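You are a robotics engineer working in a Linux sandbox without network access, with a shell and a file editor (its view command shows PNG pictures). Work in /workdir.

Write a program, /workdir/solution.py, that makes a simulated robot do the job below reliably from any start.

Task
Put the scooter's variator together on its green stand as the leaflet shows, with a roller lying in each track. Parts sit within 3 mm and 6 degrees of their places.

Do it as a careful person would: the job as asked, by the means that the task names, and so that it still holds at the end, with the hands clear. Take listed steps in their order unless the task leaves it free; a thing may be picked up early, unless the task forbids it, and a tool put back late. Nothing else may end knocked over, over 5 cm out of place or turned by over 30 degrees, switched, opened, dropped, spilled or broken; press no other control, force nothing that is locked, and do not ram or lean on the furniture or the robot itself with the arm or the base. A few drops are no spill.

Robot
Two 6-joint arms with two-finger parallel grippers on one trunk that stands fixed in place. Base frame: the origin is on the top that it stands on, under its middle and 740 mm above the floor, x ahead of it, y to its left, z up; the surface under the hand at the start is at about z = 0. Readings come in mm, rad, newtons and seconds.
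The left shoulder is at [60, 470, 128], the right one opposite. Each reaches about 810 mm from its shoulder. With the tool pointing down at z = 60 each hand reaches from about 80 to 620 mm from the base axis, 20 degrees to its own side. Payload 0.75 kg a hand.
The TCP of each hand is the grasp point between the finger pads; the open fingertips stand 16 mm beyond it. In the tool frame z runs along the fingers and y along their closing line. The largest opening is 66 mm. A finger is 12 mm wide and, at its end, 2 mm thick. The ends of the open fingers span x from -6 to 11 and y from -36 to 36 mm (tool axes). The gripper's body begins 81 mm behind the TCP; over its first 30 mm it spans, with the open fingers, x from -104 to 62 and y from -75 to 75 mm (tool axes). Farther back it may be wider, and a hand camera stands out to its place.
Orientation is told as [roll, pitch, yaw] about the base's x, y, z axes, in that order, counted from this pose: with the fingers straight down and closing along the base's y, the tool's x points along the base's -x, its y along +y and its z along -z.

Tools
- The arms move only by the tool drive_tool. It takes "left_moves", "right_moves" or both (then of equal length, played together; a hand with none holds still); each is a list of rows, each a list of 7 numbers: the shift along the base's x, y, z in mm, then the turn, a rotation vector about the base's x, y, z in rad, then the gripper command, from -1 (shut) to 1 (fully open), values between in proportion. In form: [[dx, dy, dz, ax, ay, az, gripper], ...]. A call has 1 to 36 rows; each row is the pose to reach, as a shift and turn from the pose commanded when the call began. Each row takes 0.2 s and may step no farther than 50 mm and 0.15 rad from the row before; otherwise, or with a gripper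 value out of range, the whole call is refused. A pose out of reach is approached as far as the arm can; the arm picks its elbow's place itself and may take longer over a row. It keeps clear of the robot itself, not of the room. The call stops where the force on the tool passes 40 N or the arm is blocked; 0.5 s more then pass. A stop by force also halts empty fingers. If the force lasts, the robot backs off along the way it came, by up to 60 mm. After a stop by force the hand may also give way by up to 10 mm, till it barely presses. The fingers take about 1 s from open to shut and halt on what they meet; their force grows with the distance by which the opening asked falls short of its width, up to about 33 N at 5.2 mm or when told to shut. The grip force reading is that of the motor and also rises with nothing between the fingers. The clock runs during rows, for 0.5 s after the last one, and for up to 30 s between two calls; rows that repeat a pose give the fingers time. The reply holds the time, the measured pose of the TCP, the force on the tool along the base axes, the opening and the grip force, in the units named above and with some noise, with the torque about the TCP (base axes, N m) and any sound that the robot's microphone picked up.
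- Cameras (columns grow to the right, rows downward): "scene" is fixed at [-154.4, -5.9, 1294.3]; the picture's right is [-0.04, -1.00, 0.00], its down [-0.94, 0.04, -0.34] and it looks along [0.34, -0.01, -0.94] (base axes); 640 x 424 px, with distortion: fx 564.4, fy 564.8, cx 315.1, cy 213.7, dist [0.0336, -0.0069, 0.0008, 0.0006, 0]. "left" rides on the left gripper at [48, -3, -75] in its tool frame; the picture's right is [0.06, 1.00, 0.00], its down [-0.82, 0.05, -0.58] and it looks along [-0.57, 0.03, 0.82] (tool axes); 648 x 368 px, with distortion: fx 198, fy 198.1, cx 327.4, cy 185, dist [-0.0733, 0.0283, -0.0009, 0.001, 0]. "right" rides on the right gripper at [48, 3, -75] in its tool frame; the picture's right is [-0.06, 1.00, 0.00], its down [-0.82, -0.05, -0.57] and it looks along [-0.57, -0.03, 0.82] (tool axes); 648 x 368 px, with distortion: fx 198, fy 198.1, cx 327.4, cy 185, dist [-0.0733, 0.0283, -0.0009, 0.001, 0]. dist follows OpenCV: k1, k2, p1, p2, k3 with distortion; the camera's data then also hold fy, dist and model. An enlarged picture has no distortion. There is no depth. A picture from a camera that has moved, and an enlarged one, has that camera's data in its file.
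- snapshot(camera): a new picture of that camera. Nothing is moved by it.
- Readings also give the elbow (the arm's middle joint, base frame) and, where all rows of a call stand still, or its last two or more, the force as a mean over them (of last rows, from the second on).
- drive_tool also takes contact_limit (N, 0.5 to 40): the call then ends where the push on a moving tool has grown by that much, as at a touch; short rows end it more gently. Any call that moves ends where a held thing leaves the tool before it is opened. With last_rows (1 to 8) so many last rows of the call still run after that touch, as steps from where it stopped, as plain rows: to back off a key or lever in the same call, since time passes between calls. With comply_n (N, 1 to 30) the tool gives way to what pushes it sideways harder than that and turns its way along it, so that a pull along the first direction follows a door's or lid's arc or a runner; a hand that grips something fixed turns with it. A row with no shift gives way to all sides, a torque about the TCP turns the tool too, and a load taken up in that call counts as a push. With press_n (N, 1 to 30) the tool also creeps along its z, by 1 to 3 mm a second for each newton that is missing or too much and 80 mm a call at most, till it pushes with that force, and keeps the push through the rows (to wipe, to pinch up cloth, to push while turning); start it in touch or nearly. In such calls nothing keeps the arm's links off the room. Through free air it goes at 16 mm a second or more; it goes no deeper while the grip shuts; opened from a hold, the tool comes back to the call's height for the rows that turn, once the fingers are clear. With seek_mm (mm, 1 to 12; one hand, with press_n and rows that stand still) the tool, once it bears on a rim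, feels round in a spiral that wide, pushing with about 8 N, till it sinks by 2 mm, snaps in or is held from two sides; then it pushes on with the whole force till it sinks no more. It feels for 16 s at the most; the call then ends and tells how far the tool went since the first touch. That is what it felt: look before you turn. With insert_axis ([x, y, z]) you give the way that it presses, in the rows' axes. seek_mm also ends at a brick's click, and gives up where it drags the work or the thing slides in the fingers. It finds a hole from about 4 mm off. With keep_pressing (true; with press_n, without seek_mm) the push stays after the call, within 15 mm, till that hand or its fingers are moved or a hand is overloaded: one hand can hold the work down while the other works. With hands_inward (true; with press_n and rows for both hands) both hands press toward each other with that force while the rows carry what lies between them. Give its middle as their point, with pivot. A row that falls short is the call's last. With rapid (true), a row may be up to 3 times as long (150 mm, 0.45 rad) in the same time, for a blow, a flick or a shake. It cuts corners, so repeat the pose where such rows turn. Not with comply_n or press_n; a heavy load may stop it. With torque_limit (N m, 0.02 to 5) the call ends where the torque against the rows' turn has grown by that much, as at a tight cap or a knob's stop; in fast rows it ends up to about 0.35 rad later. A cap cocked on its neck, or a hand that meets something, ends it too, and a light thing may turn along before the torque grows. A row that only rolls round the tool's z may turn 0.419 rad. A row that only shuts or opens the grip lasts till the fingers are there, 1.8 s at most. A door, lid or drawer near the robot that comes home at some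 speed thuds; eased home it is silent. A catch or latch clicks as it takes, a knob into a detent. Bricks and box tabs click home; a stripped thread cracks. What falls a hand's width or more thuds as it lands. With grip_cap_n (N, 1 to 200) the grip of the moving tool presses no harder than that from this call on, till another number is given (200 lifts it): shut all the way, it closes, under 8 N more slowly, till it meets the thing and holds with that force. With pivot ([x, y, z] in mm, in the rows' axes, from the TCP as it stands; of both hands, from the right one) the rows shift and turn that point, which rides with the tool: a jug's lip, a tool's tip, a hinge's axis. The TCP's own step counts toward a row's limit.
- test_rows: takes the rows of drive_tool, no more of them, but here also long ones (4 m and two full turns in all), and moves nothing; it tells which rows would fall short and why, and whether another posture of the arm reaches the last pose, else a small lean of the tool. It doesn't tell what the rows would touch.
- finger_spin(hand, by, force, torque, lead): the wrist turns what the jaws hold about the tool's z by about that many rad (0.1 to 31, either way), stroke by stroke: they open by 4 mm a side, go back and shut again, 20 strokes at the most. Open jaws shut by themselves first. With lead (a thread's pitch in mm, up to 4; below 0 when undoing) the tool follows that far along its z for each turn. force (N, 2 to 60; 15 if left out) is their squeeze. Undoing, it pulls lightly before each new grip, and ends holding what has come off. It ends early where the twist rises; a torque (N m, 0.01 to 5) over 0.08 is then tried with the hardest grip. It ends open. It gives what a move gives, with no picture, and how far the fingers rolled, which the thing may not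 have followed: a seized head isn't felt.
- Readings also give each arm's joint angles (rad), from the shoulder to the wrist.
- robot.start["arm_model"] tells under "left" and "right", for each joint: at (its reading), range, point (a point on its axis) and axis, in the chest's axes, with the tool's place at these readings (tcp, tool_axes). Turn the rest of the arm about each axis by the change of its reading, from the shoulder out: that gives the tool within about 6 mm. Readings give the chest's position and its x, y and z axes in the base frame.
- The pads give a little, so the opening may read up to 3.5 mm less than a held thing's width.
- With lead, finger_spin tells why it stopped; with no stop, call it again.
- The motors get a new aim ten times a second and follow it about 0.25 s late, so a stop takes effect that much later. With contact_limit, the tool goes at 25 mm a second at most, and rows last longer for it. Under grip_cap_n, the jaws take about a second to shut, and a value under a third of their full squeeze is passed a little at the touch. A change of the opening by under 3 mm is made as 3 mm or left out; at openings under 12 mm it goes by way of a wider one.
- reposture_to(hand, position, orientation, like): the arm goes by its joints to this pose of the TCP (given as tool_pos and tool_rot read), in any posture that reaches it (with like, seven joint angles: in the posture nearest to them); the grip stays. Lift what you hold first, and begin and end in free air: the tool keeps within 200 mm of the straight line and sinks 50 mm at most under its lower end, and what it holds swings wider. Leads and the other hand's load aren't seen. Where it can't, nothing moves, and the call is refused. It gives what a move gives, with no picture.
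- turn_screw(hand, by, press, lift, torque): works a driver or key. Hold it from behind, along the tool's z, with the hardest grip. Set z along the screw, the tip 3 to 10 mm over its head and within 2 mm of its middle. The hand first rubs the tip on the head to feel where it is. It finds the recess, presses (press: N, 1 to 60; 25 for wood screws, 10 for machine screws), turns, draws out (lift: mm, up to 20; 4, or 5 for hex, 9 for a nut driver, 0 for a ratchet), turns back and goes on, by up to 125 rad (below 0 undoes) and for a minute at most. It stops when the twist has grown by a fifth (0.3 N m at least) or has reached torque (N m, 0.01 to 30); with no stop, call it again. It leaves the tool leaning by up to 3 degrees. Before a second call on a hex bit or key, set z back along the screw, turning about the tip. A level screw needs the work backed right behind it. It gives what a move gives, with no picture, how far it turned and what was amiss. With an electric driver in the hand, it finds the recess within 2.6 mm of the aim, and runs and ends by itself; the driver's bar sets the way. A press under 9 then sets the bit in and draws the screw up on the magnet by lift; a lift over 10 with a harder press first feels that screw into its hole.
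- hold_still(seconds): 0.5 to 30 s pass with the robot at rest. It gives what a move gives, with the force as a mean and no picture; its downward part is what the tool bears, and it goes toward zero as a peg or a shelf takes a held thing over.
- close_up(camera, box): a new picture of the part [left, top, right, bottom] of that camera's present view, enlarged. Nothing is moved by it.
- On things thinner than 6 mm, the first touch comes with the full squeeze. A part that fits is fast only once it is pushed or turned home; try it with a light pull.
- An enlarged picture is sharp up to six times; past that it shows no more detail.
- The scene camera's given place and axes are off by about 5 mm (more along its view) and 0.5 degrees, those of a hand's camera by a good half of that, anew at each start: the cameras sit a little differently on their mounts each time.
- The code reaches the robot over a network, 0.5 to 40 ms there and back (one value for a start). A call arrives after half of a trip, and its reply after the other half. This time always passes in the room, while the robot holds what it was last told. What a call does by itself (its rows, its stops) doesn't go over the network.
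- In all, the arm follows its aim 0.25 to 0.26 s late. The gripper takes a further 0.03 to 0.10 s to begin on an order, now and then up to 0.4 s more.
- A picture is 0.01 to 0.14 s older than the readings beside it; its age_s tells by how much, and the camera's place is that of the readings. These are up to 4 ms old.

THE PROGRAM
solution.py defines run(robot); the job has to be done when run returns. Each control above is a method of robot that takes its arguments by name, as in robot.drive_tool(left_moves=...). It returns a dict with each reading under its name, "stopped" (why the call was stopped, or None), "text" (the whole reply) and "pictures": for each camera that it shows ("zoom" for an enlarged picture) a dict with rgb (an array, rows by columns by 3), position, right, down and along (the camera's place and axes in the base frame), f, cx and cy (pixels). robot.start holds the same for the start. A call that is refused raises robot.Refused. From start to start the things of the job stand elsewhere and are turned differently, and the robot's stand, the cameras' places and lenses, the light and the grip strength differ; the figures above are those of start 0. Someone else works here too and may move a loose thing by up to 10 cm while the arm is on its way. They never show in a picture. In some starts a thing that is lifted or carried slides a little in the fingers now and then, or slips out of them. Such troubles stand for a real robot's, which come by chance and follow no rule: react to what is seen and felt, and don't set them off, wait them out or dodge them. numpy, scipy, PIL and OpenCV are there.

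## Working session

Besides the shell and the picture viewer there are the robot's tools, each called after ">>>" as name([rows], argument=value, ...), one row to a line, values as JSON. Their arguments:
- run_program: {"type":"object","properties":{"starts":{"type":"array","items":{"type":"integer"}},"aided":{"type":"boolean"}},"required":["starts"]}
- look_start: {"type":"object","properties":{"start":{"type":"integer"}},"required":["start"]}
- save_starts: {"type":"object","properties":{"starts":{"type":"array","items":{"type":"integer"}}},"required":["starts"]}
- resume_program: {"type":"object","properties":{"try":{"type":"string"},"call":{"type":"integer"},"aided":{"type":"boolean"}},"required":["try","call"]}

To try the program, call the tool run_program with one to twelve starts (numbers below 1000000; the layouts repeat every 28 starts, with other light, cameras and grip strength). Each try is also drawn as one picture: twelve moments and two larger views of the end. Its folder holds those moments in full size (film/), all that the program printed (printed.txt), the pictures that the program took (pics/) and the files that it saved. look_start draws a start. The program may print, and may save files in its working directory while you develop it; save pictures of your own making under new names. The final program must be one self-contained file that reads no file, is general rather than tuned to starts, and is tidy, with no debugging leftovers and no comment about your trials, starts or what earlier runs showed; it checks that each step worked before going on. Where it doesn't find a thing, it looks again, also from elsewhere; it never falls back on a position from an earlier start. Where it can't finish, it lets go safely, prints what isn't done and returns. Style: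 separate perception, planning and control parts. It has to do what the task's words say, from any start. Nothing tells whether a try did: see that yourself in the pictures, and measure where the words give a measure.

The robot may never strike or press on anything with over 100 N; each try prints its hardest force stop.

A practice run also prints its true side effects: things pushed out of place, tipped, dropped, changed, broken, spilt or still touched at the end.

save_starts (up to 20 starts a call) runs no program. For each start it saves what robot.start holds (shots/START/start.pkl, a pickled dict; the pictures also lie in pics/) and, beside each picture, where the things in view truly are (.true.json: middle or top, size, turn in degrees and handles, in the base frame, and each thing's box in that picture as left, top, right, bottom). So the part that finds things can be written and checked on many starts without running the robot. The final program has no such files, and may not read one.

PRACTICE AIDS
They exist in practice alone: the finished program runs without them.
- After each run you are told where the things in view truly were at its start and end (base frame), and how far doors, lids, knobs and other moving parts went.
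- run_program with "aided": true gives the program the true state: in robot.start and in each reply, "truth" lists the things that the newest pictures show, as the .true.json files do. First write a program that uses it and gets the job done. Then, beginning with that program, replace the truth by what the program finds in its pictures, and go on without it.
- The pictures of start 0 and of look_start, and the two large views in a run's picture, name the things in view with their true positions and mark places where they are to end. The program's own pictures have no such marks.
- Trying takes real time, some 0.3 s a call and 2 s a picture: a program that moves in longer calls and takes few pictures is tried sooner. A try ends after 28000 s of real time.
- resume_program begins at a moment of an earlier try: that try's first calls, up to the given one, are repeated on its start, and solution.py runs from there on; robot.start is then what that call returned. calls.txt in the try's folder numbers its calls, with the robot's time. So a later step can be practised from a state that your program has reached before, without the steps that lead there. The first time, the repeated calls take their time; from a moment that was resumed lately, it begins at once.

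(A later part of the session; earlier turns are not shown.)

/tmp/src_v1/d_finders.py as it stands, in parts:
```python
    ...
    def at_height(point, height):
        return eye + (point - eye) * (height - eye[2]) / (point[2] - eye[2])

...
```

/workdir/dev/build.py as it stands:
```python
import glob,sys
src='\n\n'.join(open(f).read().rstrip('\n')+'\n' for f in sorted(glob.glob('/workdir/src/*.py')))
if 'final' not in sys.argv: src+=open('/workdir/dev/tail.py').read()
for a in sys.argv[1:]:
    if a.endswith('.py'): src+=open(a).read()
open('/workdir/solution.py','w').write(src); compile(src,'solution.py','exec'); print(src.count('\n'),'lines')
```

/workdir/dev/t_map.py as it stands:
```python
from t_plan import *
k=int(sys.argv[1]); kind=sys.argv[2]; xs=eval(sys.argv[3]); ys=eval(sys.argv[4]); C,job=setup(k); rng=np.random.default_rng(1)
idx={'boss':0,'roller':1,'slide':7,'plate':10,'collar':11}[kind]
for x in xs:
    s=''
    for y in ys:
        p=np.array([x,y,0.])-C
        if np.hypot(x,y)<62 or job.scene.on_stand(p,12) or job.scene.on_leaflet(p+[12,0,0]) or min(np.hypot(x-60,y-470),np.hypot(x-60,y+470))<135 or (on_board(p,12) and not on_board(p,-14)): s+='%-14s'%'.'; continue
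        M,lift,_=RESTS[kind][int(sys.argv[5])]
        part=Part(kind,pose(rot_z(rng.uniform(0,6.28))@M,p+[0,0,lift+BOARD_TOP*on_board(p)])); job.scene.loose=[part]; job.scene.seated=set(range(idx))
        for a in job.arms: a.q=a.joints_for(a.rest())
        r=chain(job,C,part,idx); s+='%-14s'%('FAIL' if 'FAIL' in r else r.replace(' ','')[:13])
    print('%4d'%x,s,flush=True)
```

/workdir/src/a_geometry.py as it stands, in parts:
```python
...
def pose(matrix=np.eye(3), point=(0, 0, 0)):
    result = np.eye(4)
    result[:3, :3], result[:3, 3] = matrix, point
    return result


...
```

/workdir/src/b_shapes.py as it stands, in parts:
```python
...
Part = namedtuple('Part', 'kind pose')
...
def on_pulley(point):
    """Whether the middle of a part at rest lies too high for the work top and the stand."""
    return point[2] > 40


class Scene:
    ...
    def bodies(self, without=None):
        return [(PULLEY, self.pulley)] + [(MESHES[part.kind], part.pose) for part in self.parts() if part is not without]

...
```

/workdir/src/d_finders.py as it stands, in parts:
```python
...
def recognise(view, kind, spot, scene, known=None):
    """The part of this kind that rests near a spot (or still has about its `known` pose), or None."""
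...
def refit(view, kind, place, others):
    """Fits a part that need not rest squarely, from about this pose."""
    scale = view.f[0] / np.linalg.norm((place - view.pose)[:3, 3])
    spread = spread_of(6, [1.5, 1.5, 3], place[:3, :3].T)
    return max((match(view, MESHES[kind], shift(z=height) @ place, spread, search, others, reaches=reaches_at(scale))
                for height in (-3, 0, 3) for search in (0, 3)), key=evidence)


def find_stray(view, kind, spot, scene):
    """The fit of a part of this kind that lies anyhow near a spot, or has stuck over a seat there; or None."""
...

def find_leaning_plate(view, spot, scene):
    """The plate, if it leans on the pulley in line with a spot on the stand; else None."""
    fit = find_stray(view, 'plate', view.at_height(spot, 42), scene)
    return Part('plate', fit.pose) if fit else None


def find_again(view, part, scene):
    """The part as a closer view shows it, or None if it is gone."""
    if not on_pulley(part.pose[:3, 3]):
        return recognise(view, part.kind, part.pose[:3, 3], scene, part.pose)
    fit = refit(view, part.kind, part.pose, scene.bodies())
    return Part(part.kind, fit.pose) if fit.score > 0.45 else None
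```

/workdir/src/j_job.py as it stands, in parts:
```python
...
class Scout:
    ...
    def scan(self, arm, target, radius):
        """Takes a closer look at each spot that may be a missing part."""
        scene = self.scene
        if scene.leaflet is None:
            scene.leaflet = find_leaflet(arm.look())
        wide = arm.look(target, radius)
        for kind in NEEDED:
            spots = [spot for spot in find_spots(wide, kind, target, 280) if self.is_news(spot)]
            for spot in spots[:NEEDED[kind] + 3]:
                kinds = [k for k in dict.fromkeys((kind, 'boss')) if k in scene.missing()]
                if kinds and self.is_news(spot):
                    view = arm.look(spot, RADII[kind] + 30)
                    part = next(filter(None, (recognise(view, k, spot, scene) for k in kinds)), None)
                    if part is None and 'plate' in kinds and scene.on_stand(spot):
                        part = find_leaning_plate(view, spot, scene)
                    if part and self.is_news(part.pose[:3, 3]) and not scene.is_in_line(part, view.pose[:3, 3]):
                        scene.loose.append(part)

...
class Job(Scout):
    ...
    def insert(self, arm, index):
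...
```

```bash
cd /workdir && cat src/b_shapes.py | sed -n 60,162p; grep -n "class Scene" -A75 src/f_calibration.py src/d_finders.py src/c_vision.py src/b_shapes.py | head -5
```

```text
                for y in (-0.14 + 0.103 * back, 1.5 + 0.366 * back)]
    return Mesh([convex(section(side, 0) + section(side, 60)) for side in (-1, 1)])


PULLEY = pulley_mesh()
MESHES = {'boss': Mesh([tube(10.5, 7.25, 38, 0.8, 0.8)]),
          'roller': Mesh([tube(9, 6.3, 14, 0.7, 0.01), tube(6.3, 3.3, 14, 0.01, 0.01)]),
          'slide': slide_mesh(),
          'plate': plate_mesh(),
          'collar': Mesh([tube(12.5, 7.25, 8, 0.4, 0.8)])}
NEEDED = {'plate': 1, 'roller': 6, 'collar': 1, 'slide': 3, 'boss': 1}
RADII = {'plate': 43, 'roller': 11, 'collar': 13, 'slide': 9, 'boss': 20}
RAILS = Mesh([block((-120, 150), (side * 299, side * 311), (0, 29)) for side in (-1, 1)]
             + [block((x - 7, x + 7), (y - 9, y + 9), (0, BOARD_TOP + 2)) for x in (-75, -10) for y in (135, 195, 255)])

# How each part can lie: its turn, the height of its origin, and the range of yaws that look different.
ON_SIDE = rot(Y * np.pi / 2)
RESTS = {'boss': [(np.eye(3), 19, 1), (ON_SIDE, 10.5, 180)],
         'roller': [(np.eye(3), 7, 1), (ON_SIDE, 9, 180)],
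         'collar': [(np.eye(3), 4, 1), (ON_SIDE, 12.5, 180)],
         'plate': [(np.eye(3), 7.8, 120), (np.eye(3), 0, 120)],
         'slide': [(np.eye(3), 7.4, 360), (ON_SIDE, 6.05, 180), (ON_SIDE.T, 6.05, 180), (rot(X * np.pi / 2), 5.55, 360)]}
UPSIDE_DOWN = pose(rot(X * np.pi))
# The turns about their own z in which the parts fit that are not round.
SPINS = {'slide': [0], 'plate': np.radians([0, 120, 240])}

Part = namedtuple('Part', 'kind pose')

# The leaflet's steps, in order. A part first meets the pulley `entry` mm above its seat.
Seat = namedtuple('Seat', 'kind pose entry')
SEATS = ([Seat('boss', shift(z=44.1), 59.1)]
         + [Seat('roller', pose(rot_z(a)) @ pose(rot(X * np.pi / 2), (24.7, 0, WEDGE_TOP)), 9) for a in TRACK_ANGLES]
         + [Seat('slide', pose(rot_z(a)) @ shift(35.3, 0, 61.6), 19.1) for a in RIB_ANGLES]
         + [Seat('plate', shift(z=63.2), 21), Seat('collar', shift(z=77.7), 10.5)])


def within(points, xs, ys, margin=0.):
    x, y = np.moveaxis(np.asarray(points)[..., :2], -1, 0)
    return (xs[0] - margin < x) & (x < xs[1] + margin) & (ys[0] - margin < y) & (y < ys[1] + margin)


def on_board(points, margin=0.):
    return within(points, (-120, 150), (-310, 310), margin)


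def on_pulley(point):
    """Whether the middle of a part at rest lies too high for the work top and the stand."""
    return point[2] > 40


class Scene:
    """What is known to be where. All poses are in the frame that the pulley had when it was first seen."""

    def __init__(self):
        self.pulley, self.leaflet, self.loose, self.seated = np.eye(4), None, [], set()

    def seat(self, index):
        return SEATS[index]._replace(pose=self.pulley @ SEATS[index].pose)

    def vacant(self):
        return [index for index in range(len(SEATS)) if index not in self.seated]

    def strays(self):
        return [part for part in self.loose if on_pulley(part.pose[:3, 3])]

    def parts(self):
        return self.loose + [Part(*self.seat(index)[:2]) for index in self.seated]

    def bodies(self, without=None):
        return [(PULLEY, self.pulley)] + [(MESHES[part.kind], part.pose) for part in self.parts() if part is not without]

    def missing(self):
        return [kind for kind, count in NEEDED.items() if sum(part.kind == kind for part in self.parts()) < count]

    def forget(self, part):
        self.loose = [other for other in self.loose if other is not part]

    def is_in_line(self, part, eye):
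        """Whether, seen from here, the part lies where a known one of its kind does."""
        ray = unit(part.pose[:3, 3] - eye)
        return any(other.kind == part.kind and np.linalg.norm(np.cross(ray, other.pose[:3, 3] - eye)) < 7
                   for other in self.parts())

    def on_stand(self, point, margin=0.):
        return within(apply(inv(self.pulley), point), (-70, 70), (-75, 75), margin)

    def out_from_under(self, part):
        """The shift that takes a part on the stand out from under the pulley's flange."""
        points = apply(inv(self.pulley) @ part.pose, MESHES[part.kind].vertices)
        depth = max(FLANGE_RADIUS - np.hypot(*points[:, :2].T).min(), 0) * (not on_pulley(part.pose[:3, 3]))
        return depth * 1.2 * unit((part.pose - self.pulley)[:2, 3])

    def on_leaflet(self, point):
        foot = shift(205) if self.leaflet is None else self.leaflet
        return within(apply(inv(foot), point), (-4, 400), (-LEAFLET_WIDTH / 2, LEAFLET_WIDTH / 2))

    def floors_near(self, point, margin):
        """The heights of the surfaces that lie within `margin` of a point."""
        radius = np.linalg.norm((point - self.pulley[:3, 3])[:2])
        surfaces = {0.: not on_board(point, 7 - margin),
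                    BOARD_TOP: on_board(point, margin) and not self.on_stand(point, -margin),
                    19.1: self.on_stand(point, margin) and radius > 50 - margin}
        return [height for height, there in surfaces.items() if there]
src/b_shapes.py:110:class Scene:
src/b_shapes.py-111-    """What is known to be where. All poses are in the frame that the pulley had when it was first seen."""
src/b_shapes.py-112-
src/b_shapes.py-113-    def __init__(self):
src/b_shapes.py-114-        self.pulley, self.leaflet, self.loose, self.seated = np.eye(4), None, [], set()
```

```bash
cd /workdir && python - <<'E'
import sys; sys.path.insert(0,'/workdir/dev'); from ed import *
cut('src/d_finders.py','def find_leaning_plate(','def find_again(','''def find_leaning(view, kind, spot, scene):
    """The part of this kind that leans on something near a spot, outside the pulley; or None."""
    fit = find_stray(view, kind, spot, scene)
    return Part(kind, fit.pose) if fit and np.linalg.norm((fit.pose - scene.pulley)[:2, 3]) > 35 else None


''')
sub('src/d_finders.py','''    if not on_pulley(part.pose[:3, 3]):
        return recognise(view, part.kind, part.pose[:3, 3], scene, part.pose)
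    fit = refit(view, part.kind, part.pose, scene.bodies())
    return Part(part.kind, fit.pose) if fit.score > 0.45 else None
''','''    kind, spot = part.kind, part.pose[:3, 3]
    if on_pulley(spot):
        fit = refit(view, kind, part.pose, scene.bodies())
        return Part(kind, fit.pose) if fit.score > 0.45 else None
    seen = recognise(view, kind, spot, scene, part.pose)
    return seen if seen or kind == 'slide' else find_leaning(view, kind, spot, scene)
''')
sub('src/j_job.py',"part = find_leaning_plate(view, spot, scene)","part = find_leaning(view, 'plate', view.at_height(spot, 42), scene)")
E
tail -22 src/d_finders.py; grep -rn find_leaning_plate dev/*.py; cat dev/t_plan.py; cd dev; OMP_NUM_THREADS=1 timeout 500 python t_map.py 25 roller "[-20,0,20,40,57,70]" "[-75,-62,-45,-25,0,25,45,62,75]" 1
```

```text
               if seat.kind == kind and np.linalg.norm((seat.pose[:3, 3] - spot)[:2]) < 15 for height in range(2, 25, 4)]
    fits = [match(view, mesh, start, spread_of(15, 6), 0, others, reaches=reaches_at(scale)) for start in starts]
    fits = [refit(view, kind, fit.pose, others) for fit in sorted(fits, key=evidence, reverse=True)[:5]]
    rated = [(colour_fit(view, kind, fit.pose, covers), fit) for fit in fits]
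    colour, fit = max(rated, key=lambda entry: entry[0] * evidence(entry[1]))
    return fit if is_part(colour, fit) and not scene.is_in_line(Part(kind, fit.pose), eye) else None


def find_leaning(view, kind, spot, scene):
    """The part of this kind that leans on something near a spot, outside the pulley; or None."""
    fit = find_stray(view, kind, spot, scene)
    return Part(kind, fit.pose) if fit and np.linalg.norm((fit.pose - scene.pulley)[:2, 3]) > 35 else None


def find_again(view, part, scene):
    """The part as a closer view shows it, or None if it is gone."""
    kind, spot = part.kind, part.pose[:3, 3]
    if on_pulley(spot):
        fit = refit(view, kind, part.pose, scene.bodies())
        return Part(kind, fit.pose) if fit.score > 0.45 else None
    seen = recognise(view, kind, spot, scene, part.pose)
    return seen if seen or kind == 'slide' else find_leaning(view, kind, spot, scene)
from lib import *
import sys
KN={'pulley boss':'boss','roller weight':'roller','slide piece':'slide','thrust collar':'collar','ramp plate':'plate'}
def parts_of(k):
    tr=truth(k); C=np.array([x for x in tr if x['name']=='variator pulley'][0]['centre'])*[1,1,0]; out=[]
    for x in tr:
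        if x['name'] not in KN: continue
        kind=KN[x['name']]; c=np.array(x['centre'],float)-C; yaw=np.radians(x['yaw']); h=x['foot_top_z']
        if kind=='roller': R=np.eye(3) if h[1]-h[0]<15 else rot_z(yaw+np.pi/2)@ON_SIDE
        elif kind=='plate': R=np.eye(3); c[2]=17
        elif x['tilt']>45: R=rot_z(np.random.rand()*6.28 if kind=='slide' else 0)@ON_SIDE
        else: R=rot_z(yaw)
        out.append(Part(kind,pose(R,c)))
    return C,out
def leaf(k,C):
    lf=[x for x in truth(k) if x['name']=='leaflet']
    return pose(rot_z(np.radians(lf[0]['yaw']+90)),np.array(lf[0]['centre'])*[1,1,0]-C)@shift(-96.5) if lf else shift(185,-20)
class Fake:
    def __init__(s,k): s.start=pickle.load(open(f'/workdir/shots/{k}/start.pkl','rb'))
def setup(k):
    C,parts=parts_of(k); job=Job(Fake(k)); cal=job.calibration; cal.rough_base=shift(*-C); cal.adopt(cal.errors); job.scene.loose=parts; job.scene.leaflet=leaf(k,C)
    for a in job.arms: a.q=a.joints_for(a.rest()); a.width=20; a.accepts=lambda *g,a=a: a.path_through(g) is not None
    def use(arm):
        for b in job.arms:
            if b is not arm: b.q=b.joints_for(b.rest())
    job.use=use
    return C,job
def chain(job,C,part,idx):
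    s=''
    for n in range(6):
        try: plan,w=job.choose_plan(part,job.scene.seat(idx))
        except Trouble as e: job.scene.forget(part); return s+f' FAIL({part.kind}{(part.pose[:3,3]+C).round()} up{part.pose[:3,2].round(1)})'
        a=plan.arm; g=plan.grasp; job.scene.forget(part); held=inv(g.hand)@part.pose; a.q=a.posture(raised(plan.hover,29*(plan.spot is not None)))
        s+=f" {part.kind[0] if plan.spot is None else a.side[0].upper()}{'%+.0f'%np.degrees(g.lean) if g.lean else ''}{'n'*int(g.opening-g.width<8)}{'*'*(len(w)>3)}"
        if plan.spot is None: job.scene.seated.add(idx); return s
        part=Part(part.kind,raised(plan.hover,-10)@held); job.scene.loose.append(part)
    job.scene.forget(part); return s+' LOOP'
if __name__=='__main__':
  for k in map(int,sys.argv[1:]):
    C,job=setup(k); s=f'{k}:'; t=time.time()
    job.scene.loose=[Part(p.kind,shift(*np.random.randn(3)*[1,1,.7])@p.pose) for p in job.scene.loose]
    for idx,seat in enumerate(SEATS):
        c=[p for p in job.scene.loose if p.kind==seat.kind]
        s+=chain(job,C,min(c,key=lambda p: np.linalg.norm((p.pose[:3,3]-job.arms[0].shoulder())[:2])),idx) if c else ' NONE'
    print(s,'| %.0fs'%(time.time()-t),flush=True)
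 -20 r-20          r-30          .             .             .             .             .             L-30r         L-20r         
   0 r-45          r-45          .             .             .             .             .             L+40r         L-30r         
  20 r-10          FAIL          .             .             .             .             .             r+50n         L-30r         
  40 r-45          r-40          .             .             .             .             .             r-20          R+40r         
  57 r-10          r+30          r-20          r-20          .             r-20          r-20          r-10          R-20r         
  70 r+10          r-10          r+20          r-20          r-20          r-20n         R-20r         r-40          r+40          
```

```bash
cd /workdir && python dev/build.py
```

```text
2095 lines
```

>>> run_program(starts=[305,333,272,279,282,260,261,262,263,264,265,266])

```text
start 305: the program ran to its end; ended at 381 s after 275 calls; force stops 0; side effects: none; picture: runs/040_start305/film.png
truly, at the start (base frame, mm): pulley boss middle [183.0, -266.0, 28.0], turned -85.0 degrees; roller weight middle [57.0, 23.0, 9.0], turned -5.0 degrees; roller weight middle [105.0, 46.0, 9.0], turned 48.0 degrees; roller weight middle [126.0, 208.0, 9.0], turned 102.0 degrees; roller weight middle [171.0, -71.0, 18.0], turned -138.0 degrees; roller weight middle [66.0, -80.0, 9.0], turned -115.0 degrees; roller weight middle [290.0, 187.0, 18.0], turned -157.0 degrees; slide piece middle [411.0, -70.0, 17.0], turned -130.0 degrees; slide piece middle [358.0, 144.0, 17.0], turned -81.0 degrees; slide piece middle [325.0, 301.0, 8.0], turned -18.0 degrees; ramp plate middle [260.0, -295.0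, 23.0], turned -90.0 degrees; thrust collar middle [364.0, -217.0, 13.0], turned 86.0 degrees; variator pulley middle [275.0, -80.0, 47.0], turned -90.0 degrees; variator job board middle [290.0, -80.0, 15.0], turned -90.0 degrees; leaflet middle [566.0, -85.0, 133.0], turned -91.0 degrees
truly, at the end (base frame, mm): pulley boss middle [275.0, -80.0, 44.0], turned -85.0 degrees; roller weight middle [57.0, 23.0, 9.0], turned -5.0 degrees; roller weight middle [263.0, -59.0, 54.0], turned 120.0 degrees; roller weight middle [250.0, -80.0, 54.0], turned 0.0 degrees; roller weight middle [287.0, -58.0, 54.0], turned -120.0 degrees; roller weight middle [300.0, -80.0, 54.0], turned -180.0 degrees; roller weight middle [263.0, -100.0, 54.0], turned -120.0 degrees; slide piece middle [411.0, -70.0, 17.0], turned -130.0 degrees; slide piece middle [358.0, 144.0, 17.0], turned -81.0 degrees; slide piece middle [325.0, 301.0, 8.0], turned -18.0 degrees; ramp plate middle [260.0, -295.0, 23.0], turned -90.0 degrees; thrust collar middle [364.0, -217.0, 13.0], turned 86.0 degrees; yellow cloth middle [254.0, -577.0, 20.0], its own corners [[322.0, -480.0, 1.0], [249.0, -541.0, 1.0], [116.0, -579.0, 1.0], [356.0, -653.0, 1.0]], 32% lying open; variator pulley middle [275.0, -80.0, 47.0], turned -90.0 degrees; variator job board middle [290.0, -80.0, 15.0], turned -90.0 degrees; leaflet middle [566.0, -85.0, 133.0], turned -91.0 degrees
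Setback: the right arm was stopped: it can go no farther
Setback: the right arm was stopped: stopped in row 18 (right hand): the arm was blocked (arm near the robot's body); the commanded pose is now the measured one
Setback: the right arm was stopped: it can go no farther
Setback: the right arm was stopped: it can go no farther
Setback: the right arm was stopped: it can go no farther
Setback: the right arm was stopped: it can go no farther
Setback: the right arm was stopped: it can go no farther
Setback: the right arm was stopped: it can go no farther
Setback: the right arm was stopped: it can go no farther
Setback: the right arm was stopped: it can go no farther
Setback: the right arm was stopped: it can go no farther
Setback: the right arm was stopped: it can go no farther
Not done; still to be fitted: roller, slide, slide, slide, plate, collar

start 333: the program ran to its end; ended at 410 s after 338 calls; force stops 0; side effects: none; picture: runs/040_start333/film.png
truly, at the start (base frame, mm): pulley boss middle [183.0, -266.0, 28.0], turned -85.0 degrees; roller weight middle [57.0, 23.0, 9.0], turned -5.0 degrees; roller weight middle [105.0, 46.0, 9.0], turned 48.0 degrees; roller weight middle [126.0, 208.0, 9.0], turned 102.0 degrees; roller weight middle [171.0, -71.0, 18.0], turned -138.0 degrees; roller weight middle [66.0, -80.0, 9.0], turned -115.0 degrees; roller weight middle [290.0, 187.0, 18.0], turned -157.0 degrees; slide piece middle [411.0, -70.0, 17.0], turned -130.0 degrees; slide piece middle [358.0, 144.0, 17.0], turned -81.0 degrees; slide piece middle [325.0, 301.0, 8.0], turned -18.0 degrees; ramp plate middle [260.0, -295.0, 23.0], turned -90.0 degrees; thrust collar middle [364.0, -217.0, 13.0], turned 86.0 degrees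; variator pulley middle [275.0, -80.0, 47.0], turned -90.0 degrees; variator job board middle [290.0, -80.0, 15.0], turned -90.0 degrees; leaflet middle [566.0, -85.0, 133.0], turned -91.0 degrees
truly, at the end (base frame, mm): pulley boss middle [275.0, -80.0, 44.0], turned -83.0 degrees; roller weight middle [57.0, 23.0, 9.0], turned -5.0 degrees; roller weight middle [262.0, -58.0, 54.0], turned 120.0 degrees; roller weight middle [250.0, -80.0, 54.0], turned 0.0 degrees; roller weight middle [287.0, -59.0, 54.0], turned -120.0 degrees; roller weight middle [300.0, -80.0, 54.0], turned 180.0 degrees; roller weight middle [263.0, -100.0, 54.0], turned -120.0 degrees; slide piece middle [411.0, -70.0, 17.0], turned -130.0 degrees; slide piece middle [358.0, 144.0, 17.0], turned -81.0 degrees; slide piece middle [325.0, 301.0, 8.0], turned -18.0 degrees; ramp plate middle [260.0, -295.0, 23.0], turned -90.0 degrees; thrust collar middle [364.0, -217.0, 13.0], turned 86.0 degrees; yellow cloth middle [254.0, -577.0, 20.0], its own corners [[322.0, -480.0, 1.0], [249.0, -541.0, 1.0], [116.0, -579.0, 1.0], [356.0, -653.0, 1.0]], 32% lying open; variator pulley middle [275.0, -80.0, 47.0], turned -90.0 degrees; variator job board middle [290.0, -80.0, 15.0], turned -90.0 degrees; leaflet middle [566.0, -85.0, 133.0], turned -91.0 degrees
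Setback: the right arm was stopped: it can go no farther
Setback: the right arm was stopped: it can go no farther
Setback: the right arm was stopped: stopped in row 12 (right hand): the arm was blocked (arm near the robot's body); the commanded pose is now the measured one
Setback: the right arm was stopped: it can go no farther
Setback: the right arm was stopped: it can go no farther
Setback: the right arm was stopped: it can go no farther
Setback: the right arm was stopped: it can go no farther
Setback: the right arm was stopped: it can go no farther
Setback: the right arm was stopped: it can go no farther
Setback: the right arm was stopped: it can go no farther
Setback: the right arm was stopped: it can go no farther
Setback: the right arm was stopped: it can go no farther
Not done; still to be fitted: roller, slide, slide, slide, plate, collar

start 272: the program ran to its end; ended at 656 s after 428 calls; force stops 0; side effects: none; picture: runs/040_start272/film.png
truly, at the start (base frame, mm): pulley boss middle [84.0, -30.0, 19.0], turned -77.0 degrees; roller weight middle [46.0, 65.0, 9.0], turned -149.0 degrees; roller weight middle [156.0, 91.0, 18.0], turned -89.0 degrees; roller weight middle [249.0, 207.0, 18.0], turned -165.0 degrees; roller weight middle [159.0, -172.0, 18.0], turned 25.0 degrees; roller weight middle [113.0, 33.0, 9.0], turned -51.0 degrees; roller weight middle [170.0, 193.0, 18.0], turned -168.0 degrees; slide piece middle [405.0, -74.0, 17.0], turned 176.0 degrees; slide piece middle [421.0, 104.0, 17.0], turned -62.0 degrees; slide piece middle [369.0, 82.0, 17.0], turned 157.0 degrees; ramp plate middle [260.0, -295.0, 23.0], turned -90.0 degrees; thrust collar middle [405.0, -219.0, 13.0], turned 28.0 degrees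; variator pulley middle [275.0, -80.0, 47.0], turned -90.0 degrees; variator job board middle [290.0, -80.0, 15.0], turned -90.0 degrees; leaflet middle [552.0, -26.0, 133.0], turned -93.0 degrees
truly, at the end (base frame, mm): pulley boss middle [275.0, -80.0, 44.0], turned -137.0 degrees; roller weight middle [250.0, -80.0, 54.0], turned 180.0 degrees; roller weight middle [287.0, -101.0, 54.0], turned 122.0 degrees; roller weight middle [300.0, -80.0, 54.0], turned 0.0 degrees; roller weight middle [287.0, -58.0, 54.0], turned -120.0 degrees; roller weight middle [263.0, -101.0, 54.0], turned -120.0 degrees; slide piece middle [306.0, -62.0, 62.0], turned 30.0 degrees; slide piece middle [275.0, -115.0, 62.0], turned -90.0 degrees; slide piece middle [245.0, -62.0, 62.0], turned 150.0 degrees; ramp plate middle [275.0, -79.0, 69.0], turned -90.0 degrees; thrust collar middle [275.0, -80.0, 78.0], turned 60.0 degrees; yellow cloth middle [254.0, -578.0, 20.0], its own corners [[321.0, -480.0, 1.0], [249.0, -541.0, 1.0], [116.0, -579.0, 1.0], [356.0, -653.0, 1.0]], 32% lying open; variator pulley middle [275.0, -80.0, 47.0], turned -90.0 degrees; variator job board middle [290.0, -80.0, 15.0], turned -90.0 degrees
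Setback: a slide is not where it was
The variator is put together.

start 279: the program ran to its end; ended at 971 s after 679 calls; force stops 0; side effects: none; picture: runs/040_start279/film.png
truly, at the start (base frame, mm): pulley boss middle [119.0, -300.0, 10.0], turned 91.0 degrees; roller weight middle [142.0, 72.0, 9.0], turned 16.0 degrees; roller weight middle [61.0, 60.0, 9.0], turned -80.0 degrees; roller weight middle [200.0, 175.0, 18.0], turned -90.0 degrees; roller weight middle [128.0, -101.0, 9.0], turned 24.0 degrees; roller weight middle [159.0, -68.0, 18.0], turned -27.0 degrees; roller weight middle [133.0, 179.0, 7.0], turned -111.0 degrees; slide piece middle [425.0, -218.0, 17.0], turned 33.0 degrees; slide piece middle [353.0, 311.0, 8.0], turned 84.0 degrees; slide piece middle [450.0, 134.0, 6.0], turned 79.0 degrees; ramp plate middle [260.0, -295.0, 23.0], turned -90.0 degrees; thrust collar middle [377.0, -79.0, 13.0], turned 138.0 degrees; variator pulley middle [275.0, -80.0, 47.0], turned -90.0 degrees; variator job board middle [290.0, -80.0, 15.0], turned -90.0 degrees; leaflet middle [558.0, -91.0, 133.0], turned -87.0 degrees
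truly, at the end (base frame, mm): roller weight middle [263.0, -59.0, 54.0], turned -61.0 degrees; roller weight middle [287.0, -101.0, 54.0], turned -60.0 degrees; roller weight middle [287.0, -59.0, 54.0], turned 60.0 degrees; slide piece middle [306.0, -62.0, 62.0], turned 30.0 degrees; slide piece middle [275.0, -115.0, 62.0], turned -90.0 degrees; slide piece middle [244.0, -62.0, 62.0], turned 150.0 degrees; ramp plate middle [275.0, -79.0, 69.0], turned -90.0 degrees; thrust collar middle [275.0, -80.0, 78.0], turned 141.0 degrees; yellow cloth middle [254.0, -577.0, 20.0], its own corners [[322.0, -480.0, 1.0], [249.0, -541.0, 1.0], [116.0, -579.0, 1.0], [356.0, -653.0, 1.0]], 32% lying open; variator pulley middle [275.0, -80.0, 47.0], turned -90.0 degrees; variator job board middle [290.0, -80.0, 15.0], turned -90.0 degrees; leaflet middle [558.0, -91.0, 133.0], turned -87.0 degrees
Setback: the right arm was stopped: stopped in row 5 (right hand): the held thing left the tool; the commanded pose is now the measured one
Setback: the right arm was stopped: stopped in row 6 (right hand): the held thing left the tool; the commanded pose is now the measured one
Setback: the right arm was stopped: stopped in row 5 (right hand): the held thing left the tool; the commanded pose is now the measured one
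The variator is put together.

start 282: the program ran to its end; ended at 575 s after 383 calls; force stops 0; side effects: none; picture: runs/040_start282/film.png
truly, at the start (base frame, mm): pulley boss middle [247.0, -225.0, 28.0], turned 72.0 degrees; roller weight middle [71.0, 18.0, 9.0], turned 20.0 degrees; roller weight middle [105.0, -125.0, 9.0], turned 68.0 degrees; roller weight middle [225.0, 183.0, 18.0], turned -136.0 degrees; roller weight middle [106.0, 147.0, 9.0], turned 124.0 degrees; roller weight middle [84.0, -68.0, 9.0], turned 67.0 degrees; roller weight middle [188.0, 205.0, 18.0], turned 95.0 degrees; slide piece middle [293.0, 40.0, 17.0], turned 75.0 degrees; slide piece middle [319.0, 135.0, 17.0], turned 61.0 degrees; slide piece middle [413.0, 98.0, 17.0], turned 121.0 degrees; ramp plate middle [260.0, -295.0, 23.0], turned -90.0 degrees; thrust collar middle [385.0, 39.0, 13.0], turned -3.0 degrees; variator pulley middle [275.0, -80.0, 47.0], turned -90.0 degrees; variator job board middle [290.0, -80.0, 15.0], turned -90.0 degrees; leaflet middle [566.0, -54.0, 133.0], turned -91.0 degrees
truly, at the end (base frame, mm): pulley boss middle [275.0, -80.0, 44.0], turned 69.0 degrees; roller weight middle [263.0, -59.0, 54.0], turned 120.0 degrees; roller weight middle [263.0, -100.0, 54.0], turned -120.0 degrees; roller weight middle [288.0, -101.0, 54.0], turned 120.0 degrees; slide piece middle [305.0, -62.0, 62.0], turned 29.0 degrees; slide piece middle [245.0, -62.0, 62.0], turned 150.0 degrees; slide piece middle [275.0, -114.0, 62.0], turned -90.0 degrees; ramp plate middle [275.0, -79.0, 69.0], turned -90.0 degrees; thrust collar middle [275.0, -79.0, 78.0], turned -33.0 degrees; yellow cloth middle [254.0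, -577.0, 20.0], its own corners [[322.0, -480.0, 1.0], [249.0, -541.0, 1.0], [116.0, -579.0, 1.0], [356.0, -653.0, 1.0]], 32% lying open; variator pulley middle [275.0, -80.0, 47.0], turned -90.0 degrees; variator job board middle [290.0, -80.0, 15.0], turned -90.0 degrees
The variator is put together.

start 260: the program ran to its end; ended at 651 s after 427 calls; force stops 0; side effects: none; picture: runs/040_start260/film.png
truly, at the start (base frame, mm): pulley boss middle [170.0, 24.0, 19.0], turned 159.0 degrees; roller weight middle [75.0, -36.0, 9.0], turned -2.0 degrees; roller weight middle [284.0, 115.0, 18.0], turned -94.0 degrees; roller weight middle [250.0, 175.0, 18.0], turned -90.0 degrees; roller weight middle [150.0, -185.0, 9.0], turned 125.0 degrees; roller weight middle [240.0, 23.0, 18.0], turned -71.0 degrees; roller weight middle [345.0, 172.0, 18.0], turned 120.0 degrees; slide piece middle [458.0, -68.0, 17.0], turned -169.0 degrees; slide piece middle [428.0, 106.0, 17.0], turned -83.0 degrees; ramp plate middle [310.0, -295.0, 23.0], turned -90.0 degrees; thrust collar middle [428.0, -206.0, 13.0], turned -176.0 degrees; variator pulley middle [325.0, -80.0, 47.0], turned -90.0 degrees; variator job board middle [340.0, -80.0, 15.0], turned -90.0 degrees; leaflet middle [603.0, -128.0, 133.0], turned -89.0 degrees
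truly, at the end (base frame, mm): pulley boss middle [325.0, -80.0, 44.0], turned 0.0 degrees; roller weight middle [300.0, -80.0, 54.0], turned 180.0 degrees; roller weight middle [312.0, -101.0, 54.0], turned -120.0 degrees; roller weight middle [349.0, -80.0, 54.0], turned 0.0 degrees; roller weight middle [313.0, -58.0, 54.0], turned -61.0 degrees; roller weight middle [338.0, -102.0, 54.0], turned 120.0 degrees; slide piece middle [356.0, -62.0, 62.0], turned 30.0 degrees; slide piece middle [324.0, -115.0, 62.0], turned -90.0 degrees; slide piece middle [294.0, -62.0, 62.0], turned 150.0 degrees; ramp plate middle [325.0, -80.0, 69.0], turned -91.0 degrees; thrust collar middle [325.0, -80.0, 78.0], turned -144.0 degrees; yellow cloth middle [304.0, -577.0, 20.0], its own corners [[372.0, -480.0, 1.0], [299.0, -541.0, 1.0], [166.0, -579.0, 1.0], [406.0, -653.0, 1.0]], 32% lying open; variator pulley middle [325.0, -80.0, 47.0], turned -90.0 degrees; variator job board middle [340.0, -80.0, 15.0], turned -90.0 degrees; leaflet middle [603.0, -128.0, 133.0], turned -89.0 degrees
Setback: the right arm was stopped: stopped in row 9 (right hand): the held thing left the tool; the commanded pose is now the measured one
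The variator is put together.

start 261: the program ran to its end; ended at 683 s after 444 calls; force stops 0; side effects: none; picture: runs/040_start261/film.png
truly, at the start (base frame, mm): pulley boss middle [212.0, -157.0, 28.0], turned 123.0 degrees; roller weight middle [241.0, -238.0, 18.0], turned 166.0 degrees; roller weight middle [286.0, 128.0, 18.0], turned -78.0 degrees; roller weight middle [338.0, 264.0, 9.0], turned 57.0 degrees; roller weight middle [170.0, 17.0, 9.0], turned 174.0 degrees; roller weight middle [167.0, 158.0, 9.0], turned -128.0 degrees; roller weight middle [288.0, 207.0, 18.0], turned 5.0 degrees; slide piece middle [488.0, 67.0, 8.0], turned 83.0 degrees; slide piece middle [397.0, 136.0, 17.0], turned -117.0 degrees; slide piece middle [396.0, 82.0, 17.0], turned 14.0 degrees; ramp plate middle [310.0, -295.0, 23.0], turned -90.0 degrees; thrust collar middle [347.0, -210.0, 13.0], turned 18.0 degrees; variator pulley middle [325.0, -80.0, 47.0], turned -90.0 degrees; variator job board middle [340.0, -80.0, 15.0], turned -90.0 degrees; leaflet middle [619.0, -81.0, 133.0], turned -87.0 degrees
truly, at the end (base frame, mm): pulley boss middle [325.0, -80.0, 44.0], turned 118.0 degrees; roller weight middle [349.0, -80.0, 54.0], turned 180.0 degrees; roller weight middle [301.0, -80.0, 54.0], turned 180.0 degrees; roller weight middle [338.0, -102.0, 54.0], turned -60.0 degrees; roller weight middle [337.0, -58.0, 54.0], turned -120.0 degrees; roller weight middle [312.0, -58.0, 54.0], turned -60.0 degrees; roller weight middle [312.0, -102.0, 54.0], turned 60.0 degrees; slide piece middle [295.0, -62.0, 62.0], turned 150.0 degrees; slide piece middle [325.0, -116.0, 62.0], turned -90.0 degrees; slide piece middle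 [356.0, -62.0, 62.0], turned 29.0 degrees; ramp plate middle [325.0, -80.0, 69.0], turned -91.0 degrees; thrust collar middle [325.0, -80.0, 78.0], turned 49.0 degrees; yellow cloth middle [304.0, -578.0, 20.0], its own corners [[371.0, -480.0, 1.0], [299.0, -541.0, 1.0], [166.0, -579.0, 1.0], [406.0, -653.0, 1.0]], 32% lying open; variator pulley middle [325.0, -80.0, 47.0], turned -90.0 degrees; variator job board middle [340.0, -80.0, 15.0], turned -90.0 degrees
Setback: a roller is not where it was
The variator is put together.

start 262: the program ran to its end; ended at 745 s after 458 calls; force stops 0; side effects: none; picture: runs/040_start262/film.png
truly, at the start (base frame, mm): pulley boss middle [234.0, 63.0, 29.0], turned -94.0 degrees; roller weight middle [214.0, -59.0, 18.0], turned -48.0 degrees; roller weight middle [185.0, -1.0, 7.0], turned 122.0 degrees; roller weight middle [195.0, 212.0, 9.0], turned 65.0 degrees; roller weight middle [183.0, -164.0, 7.0], turned -57.0 degrees; roller weight middle [173.0, 159.0, 9.0], turned 18.0 degrees; roller weight middle [241.0, 196.0, 18.0], turned -59.0 degrees; slide piece middle [433.0, 39.0, 17.0], turned 151.0 degrees; slide piece middle [443.0, 209.0, 17.0], turned -158.0 degrees; slide piece middle [365.0, 149.0, 17.0], turned -122.0 degrees; ramp plate middle [310.0, -295.0, 23.0], turned -90.0 degrees; thrust collar middle [364.0, -221.0, 13.0], turned -173.0 degrees; yellow cloth middle [304.0, -578.0, 20.0], its own corners [[371.0, -480.0, 1.0], [299.0, -541.0, 1.0], [166.0, -579.0, 1.0], [406.0, -653.0, 1.0]], 32% lying open; variator pulley middle [325.0, -80.0, 47.0], turned -90.0 degrees; variator job board middle [340.0, -80.0, 15.0], turned -90.0 degrees
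truly, at the end (base frame, mm): pulley boss middle [325.0, -80.0, 44.0], turned -100.0 degrees; roller weight middle [337.0, -59.0, 54.0], turned -120.0 degrees; roller weight middle [313.0, -59.0, 54.0], turned 119.0 degrees; roller weight middle [337.0, -101.0, 54.0], turned 120.0 degrees; roller weight middle [350.0, -80.0, 54.0], turned -180.0 degrees; roller weight middle [301.0, -80.0, 54.0], turned 0.0 degrees; roller weight middle [313.0, -101.0, 54.0], turned -120.0 degrees; slide piece middle [355.0, -62.0, 62.0], turned 30.0 degrees; slide piece middle [325.0, -115.0, 62.0], turned -90.0 degrees; slide piece middle [294.0, -63.0, 62.0], turned 150.0 degrees; ramp plate middle [325.0, -80.0, 69.0], turned -90.0 degrees; thrust collar middle [325.0, -80.0, 78.0], turned -146.0 degrees; yellow cloth middle [304.0, -578.0, 20.0], its own corners [[371.0, -480.0, 1.0], [299.0, -541.0, 1.0], [166.0, -579.0, 1.0], [406.0, -653.0, 1.0]], 32% lying open; variator pulley middle [325.0, -80.0, 47.0], turned -90.0 degrees; variator job board middle [340.0, -80.0, 15.0], turned -90.0 degrees
The variator is put together.

start 263: the program ran to its end; ended at 556 s after 375 calls; force stops 0; side effects: none; picture: runs/040_start263/film.png
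truly, at the start (base frame, mm): pulley boss middle [288.0, -76.0, 28.0], turned -23.0 degrees; roller weight middle [216.0, -263.0, 18.0], turned -6.0 degrees; roller weight middle [169.0, -226.0, 9.0], turned 86.0 degrees; roller weight middle [247.0, 104.0, 18.0], turned 170.0 degrees; roller weight middle [60.0, -100.0, 9.0], turned -65.0 degrees; roller weight middle [127.0, -128.0, 9.0], turned -130.0 degrees; roller weight middle [315.0, 75.0, 18.0], turned -90.0 degrees; slide piece middle [369.0, -282.0, 17.0], turned 112.0 degrees; slide piece middle [453.0, -5.0, 17.0], turned 116.0 degrees; slide piece middle [405.0, 59.0, 17.0], turned 77.0 degrees; ramp plate middle [310.0, -395.0, 23.0], turned -90.0 degrees; thrust collar middle [437.0, -355.0, 13.0], turned 64.0 degrees; variator pulley middle [325.0, -180.0, 47.0], turned -90.0 degrees; variator job board middle [340.0, -180.0, 15.0], turned -90.0 degrees; leaflet middle [591.0, -232.0, 133.0], turned -89.0 degrees
truly, at the end (base frame, mm): pulley boss middle [325.0, -180.0, 44.0], turned -25.0 degrees; roller weight middle [349.0, -180.0, 54.0], turned 0.0 degrees; roller weight middle [337.0, -158.0, 54.0], turned 60.0 degrees; roller weight middle [338.0, -202.0, 54.0], turned 120.0 degrees; roller weight middle [313.0, -159.0, 54.0], turned -60.0 degrees; roller weight middle [312.0, -202.0, 54.0], turned -120.0 degrees; slide piece middle [356.0, -162.0, 62.0], turned 30.0 degrees; slide piece middle [294.0, -162.0, 62.0], turned 150.0 degrees; slide piece middle [325.0, -215.0, 62.0], turned -90.0 degrees; ramp plate middle [325.0, -180.0, 69.0], turned -90.0 degrees; thrust collar middle [325.0, -180.0, 78.0], turned 94.0 degrees; variator pulley middle [325.0, -180.0, 47.0], turned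 -90.0 degrees; variator job board middle [340.0, -180.0, 15.0], turned -90.0 degrees; yellow cloth middle [304.0, -677.0, 20.0], its own corners [[372.0, -580.0, 1.0], [300.0, -641.0, 1.0], [166.0, -679.0, 1.0], [406.0, -753.0, 1.0]], 32% lying open; leaflet middle [591.0, -232.0, 133.0], turned -89.0 degrees
The variator is put together.

start 264: the program ran to its end; ended at 727 s after 482 calls; force stops 0; side effects: none; picture: runs/040_start264/film.png
truly, at the start (base frame, mm): pulley boss middle [174.0, -37.0, 28.0], turned 169.0 degrees; roller weight middle [133.0, 44.0, 7.0], turned 60.0 degrees; roller weight middle [157.0, 88.0, 18.0], turned 45.0 degrees; roller weight middle [290.0, 191.0, 18.0], turned 2.0 degrees; roller weight middle [222.0, 66.0, 18.0], turned 33.0 degrees; roller weight middle [88.0, 33.0, 9.0], turned -21.0 degrees; roller weight middle [158.0, 175.0, 18.0], turned 10.0 degrees; slide piece middle [394.0, -177.0, 17.0], turned -38.0 degrees; slide piece middle [316.0, 146.0, 17.0], turned -169.0 degrees; slide piece middle [340.0, 318.0, 8.0], turned 152.0 degrees; ramp plate middle [260.0, -295.0, 23.0], turned -90.0 degrees; thrust collar middle [375.0, -255.0, 13.0], turned -178.0 degrees; yellow cloth middle [254.0, -578.0, 20.0], its own corners [[321.0, -480.0, 1.0], [249.0, -541.0, 1.0], [116.0, -579.0, 1.0], [356.0, -653.0, 1.0]], 32% lying open; variator pulley middle [275.0, -80.0, 47.0], turned -90.0 degrees; leaflet middle [550.0, -68.0, 133.0], turned -91.0 degrees; variator job board middle [290.0, -80.0, 15.0], turned -90.0 degrees
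truly, at the end (base frame, mm): pulley boss middle [275.0, -80.0, 44.0], turned 173.0 degrees; roller weight middle [299.0, -80.0, 54.0], turned 0.0 degrees; roller weight middle [263.0, -59.0, 54.0], turned 120.0 degrees; roller weight middle [287.0, -101.0, 54.0], turned 120.0 degrees; roller weight middle [287.0, -59.0, 54.0], turned 60.0 degrees; roller weight middle [263.0, -101.0, 54.0], turned 62.0 degrees; slide piece middle [306.0, -62.0, 62.0], turned 30.0 degrees; slide piece middle [245.0, -62.0, 62.0], turned 150.0 degrees; slide piece middle [275.0, -115.0, 62.0], turned -90.0 degrees; ramp plate middle [275.0, -80.0, 69.0], turned -90.0 degrees; thrust collar middle [275.0, -80.0, 78.0], turned -168.0 degrees; yellow cloth middle [254.0, -578.0, 20.0], its own corners [[321.0, -480.0, 1.0], [249.0, -541.0, 1.0], [116.0, -579.0, 1.0], [356.0, -653.0, 1.0]], 32% lying open; variator pulley middle [275.0, -80.0, 47.0], turned -90.0 degrees; variator job board middle [290.0, -80.0, 15.0], turned -90.0 degrees; leaflet middle [550.0, -68.0, 133.0], turned -91.0 degrees
Setback: a roller is not where it was
The variator is put together.

start 265: the program ran to its end; ended at 639 s after 415 calls; force stops 0; side effects: none; picture: runs/040_start265/film.png
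truly, at the start (base frame, mm): pulley boss middle [304.0, 1.0, 29.0], turned -115.0 degrees; roller weight middle [291.0, -256.0, 18.0], turned -76.0 degrees; roller weight middle [184.0, -107.0, 7.0], turned -76.0 degrees; roller weight middle [284.0, 151.0, 18.0], turned -178.0 degrees; roller weight middle [215.0, 51.0, 18.0], turned 102.0 degrees; roller weight middle [271.0, 108.0, 18.0], turned 30.0 degrees; roller weight middle [319.0, 154.0, 18.0], turned 91.0 degrees; slide piece middle [450.0, -246.0, 17.0], turned 103.0 degrees; slide piece middle [409.0, 233.0, 8.0], turned -120.0 degrees; slide piece middle [435.0, 125.0, 17.0], turned 150.0 degrees; ramp plate middle [310.0, -345.0, 23.0], turned -90.0 degrees; thrust collar middle [381.0, -305.0, 13.0], turned -19.0 degrees; variator pulley middle [325.0, -130.0, 47.0], turned -90.0 degrees; variator job board middle [340.0, -130.0, 15.0], turned -90.0 degrees; leaflet middle [632.0, -154.0, 133.0], turned -90.0 degrees
truly, at the end (base frame, mm): pulley boss middle [325.0, -130.0, 44.0], turned -120.0 degrees; roller weight middle [349.0, -130.0, 54.0], turned -180.0 degrees; roller weight middle [337.0, -109.0, 54.0], turned -120.0 degrees; roller weight middle [313.0, -151.0, 54.0], turned 60.0 degrees; roller weight middle [313.0, -109.0, 54.0], turned 120.0 degrees; roller weight middle [300.0, -130.0, 54.0], turned 0.0 degrees; roller weight middle [337.0, -151.0, 54.0], turned 120.0 degrees; slide piece middle [356.0, -112.0, 62.0], turned 30.0 degrees; slide piece middle [325.0, -165.0, 62.0], turned -90.0 degrees; slide piece middle [294.0, -112.0, 62.0], turned 150.0 degrees; ramp plate middle [325.0, -130.0, 69.0], turned -90.0 degrees; thrust collar middle [325.0, -130.0, 78.0],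 turned 10.0 degrees; yellow cloth middle [304.0, -627.0, 20.0], its own corners [[372.0, -530.0, 1.0], [299.0, -591.0, 1.0], [166.0, -629.0, 1.0], [406.0, -703.0, 1.0]], 32% lying open; variator pulley middle [325.0, -130.0, 47.0], turned -90.0 degrees; variator job board middle [340.0, -130.0, 15.0], turned -90.0 degrees; leaflet middle [632.0, -154.0, 133.0], turned -90.0 degrees
The variator is put together.

start 266: the program ran to its end; ended at 634 s after 410 calls; force stops 0; side effects: none; picture: runs/040_start266/film.png
truly, at the start (base frame, mm): pulley boss middle [155.0, -262.0, 19.0], turned 58.0 degrees; roller weight middle [183.0, -82.0, 9.0], turned 115.0 degrees; roller weight middle [126.0, 98.0, 9.0], turned -16.0 degrees; roller weight middle [280.0, 146.0, 18.0], turned -114.0 degrees; roller weight middle [185.0, 73.0, 9.0], turned 178.0 degrees; roller weight middle [315.0, 65.0, 18.0], turned -90.0 degrees; roller weight middle [342.0, 155.0, 18.0], turned 34.0 degrees; slide piece middle [451.0, -40.0, 17.0], turned -38.0 degrees; slide piece middle [442.0, 255.0, 8.0], turned -120.0 degrees; slide piece middle [484.0, 124.0, 6.0], turned -100.0 degrees; ramp plate middle [310.0, -345.0, 23.0], turned -90.0 degrees; thrust collar middle [410.0, -291.0, 13.0], turned 52.0 degrees; variator pulley middle [325.0, -130.0, 47.0], turned -90.0 degrees; variator job board middle [340.0, -130.0, 15.0], turned -90.0 degrees; leaflet middle [613.0, -152.0, 133.0], turned -87.0 degrees
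truly, at the end (base frame, mm): pulley boss middle [325.0, -130.0, 44.0], turned 33.0 degrees; roller weight middle [349.0, -130.0, 54.0], turned 0.0 degrees; roller weight middle [313.0, -109.0, 54.0], turned -61.0 degrees; roller weight middle [313.0, -151.0, 54.0], turned -120.0 degrees; roller weight middle [337.0, -108.0, 54.0], turned -120.0 degrees; roller weight middle [300.0, -130.0, 54.0], turned 180.0 degrees; roller weight middle [337.0, -152.0, 54.0], turned -60.0 degrees; slide piece middle [356.0, -112.0, 62.0], turned 30.0 degrees; slide piece middle [325.0, -165.0, 62.0], turned -90.0 degrees; slide piece middle [294.0, -112.0, 62.0], turned 150.0 degrees; ramp plate middle [325.0, -130.0, 69.0], turned -91.0 degrees; thrust collar middle [325.0, -130.0, 78.0], turned 93.0 degrees; yellow cloth middle [304.0, -627.0, 20.0], its own corners [[372.0, -530.0, 1.0], [299.0, -591.0, 1.0], [166.0, -629.0, 1.0], [406.0, -703.0, 1.0]], 32% lying open; variator pulley middle [325.0, -130.0, 47.0], turned -90.0 degrees; variator job board middle [340.0, -130.0, 15.0], turned -90.0 degrees; leaflet middle [613.0, -152.0, 133.0], turned -87.0 degrees
The variator is put together.
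```

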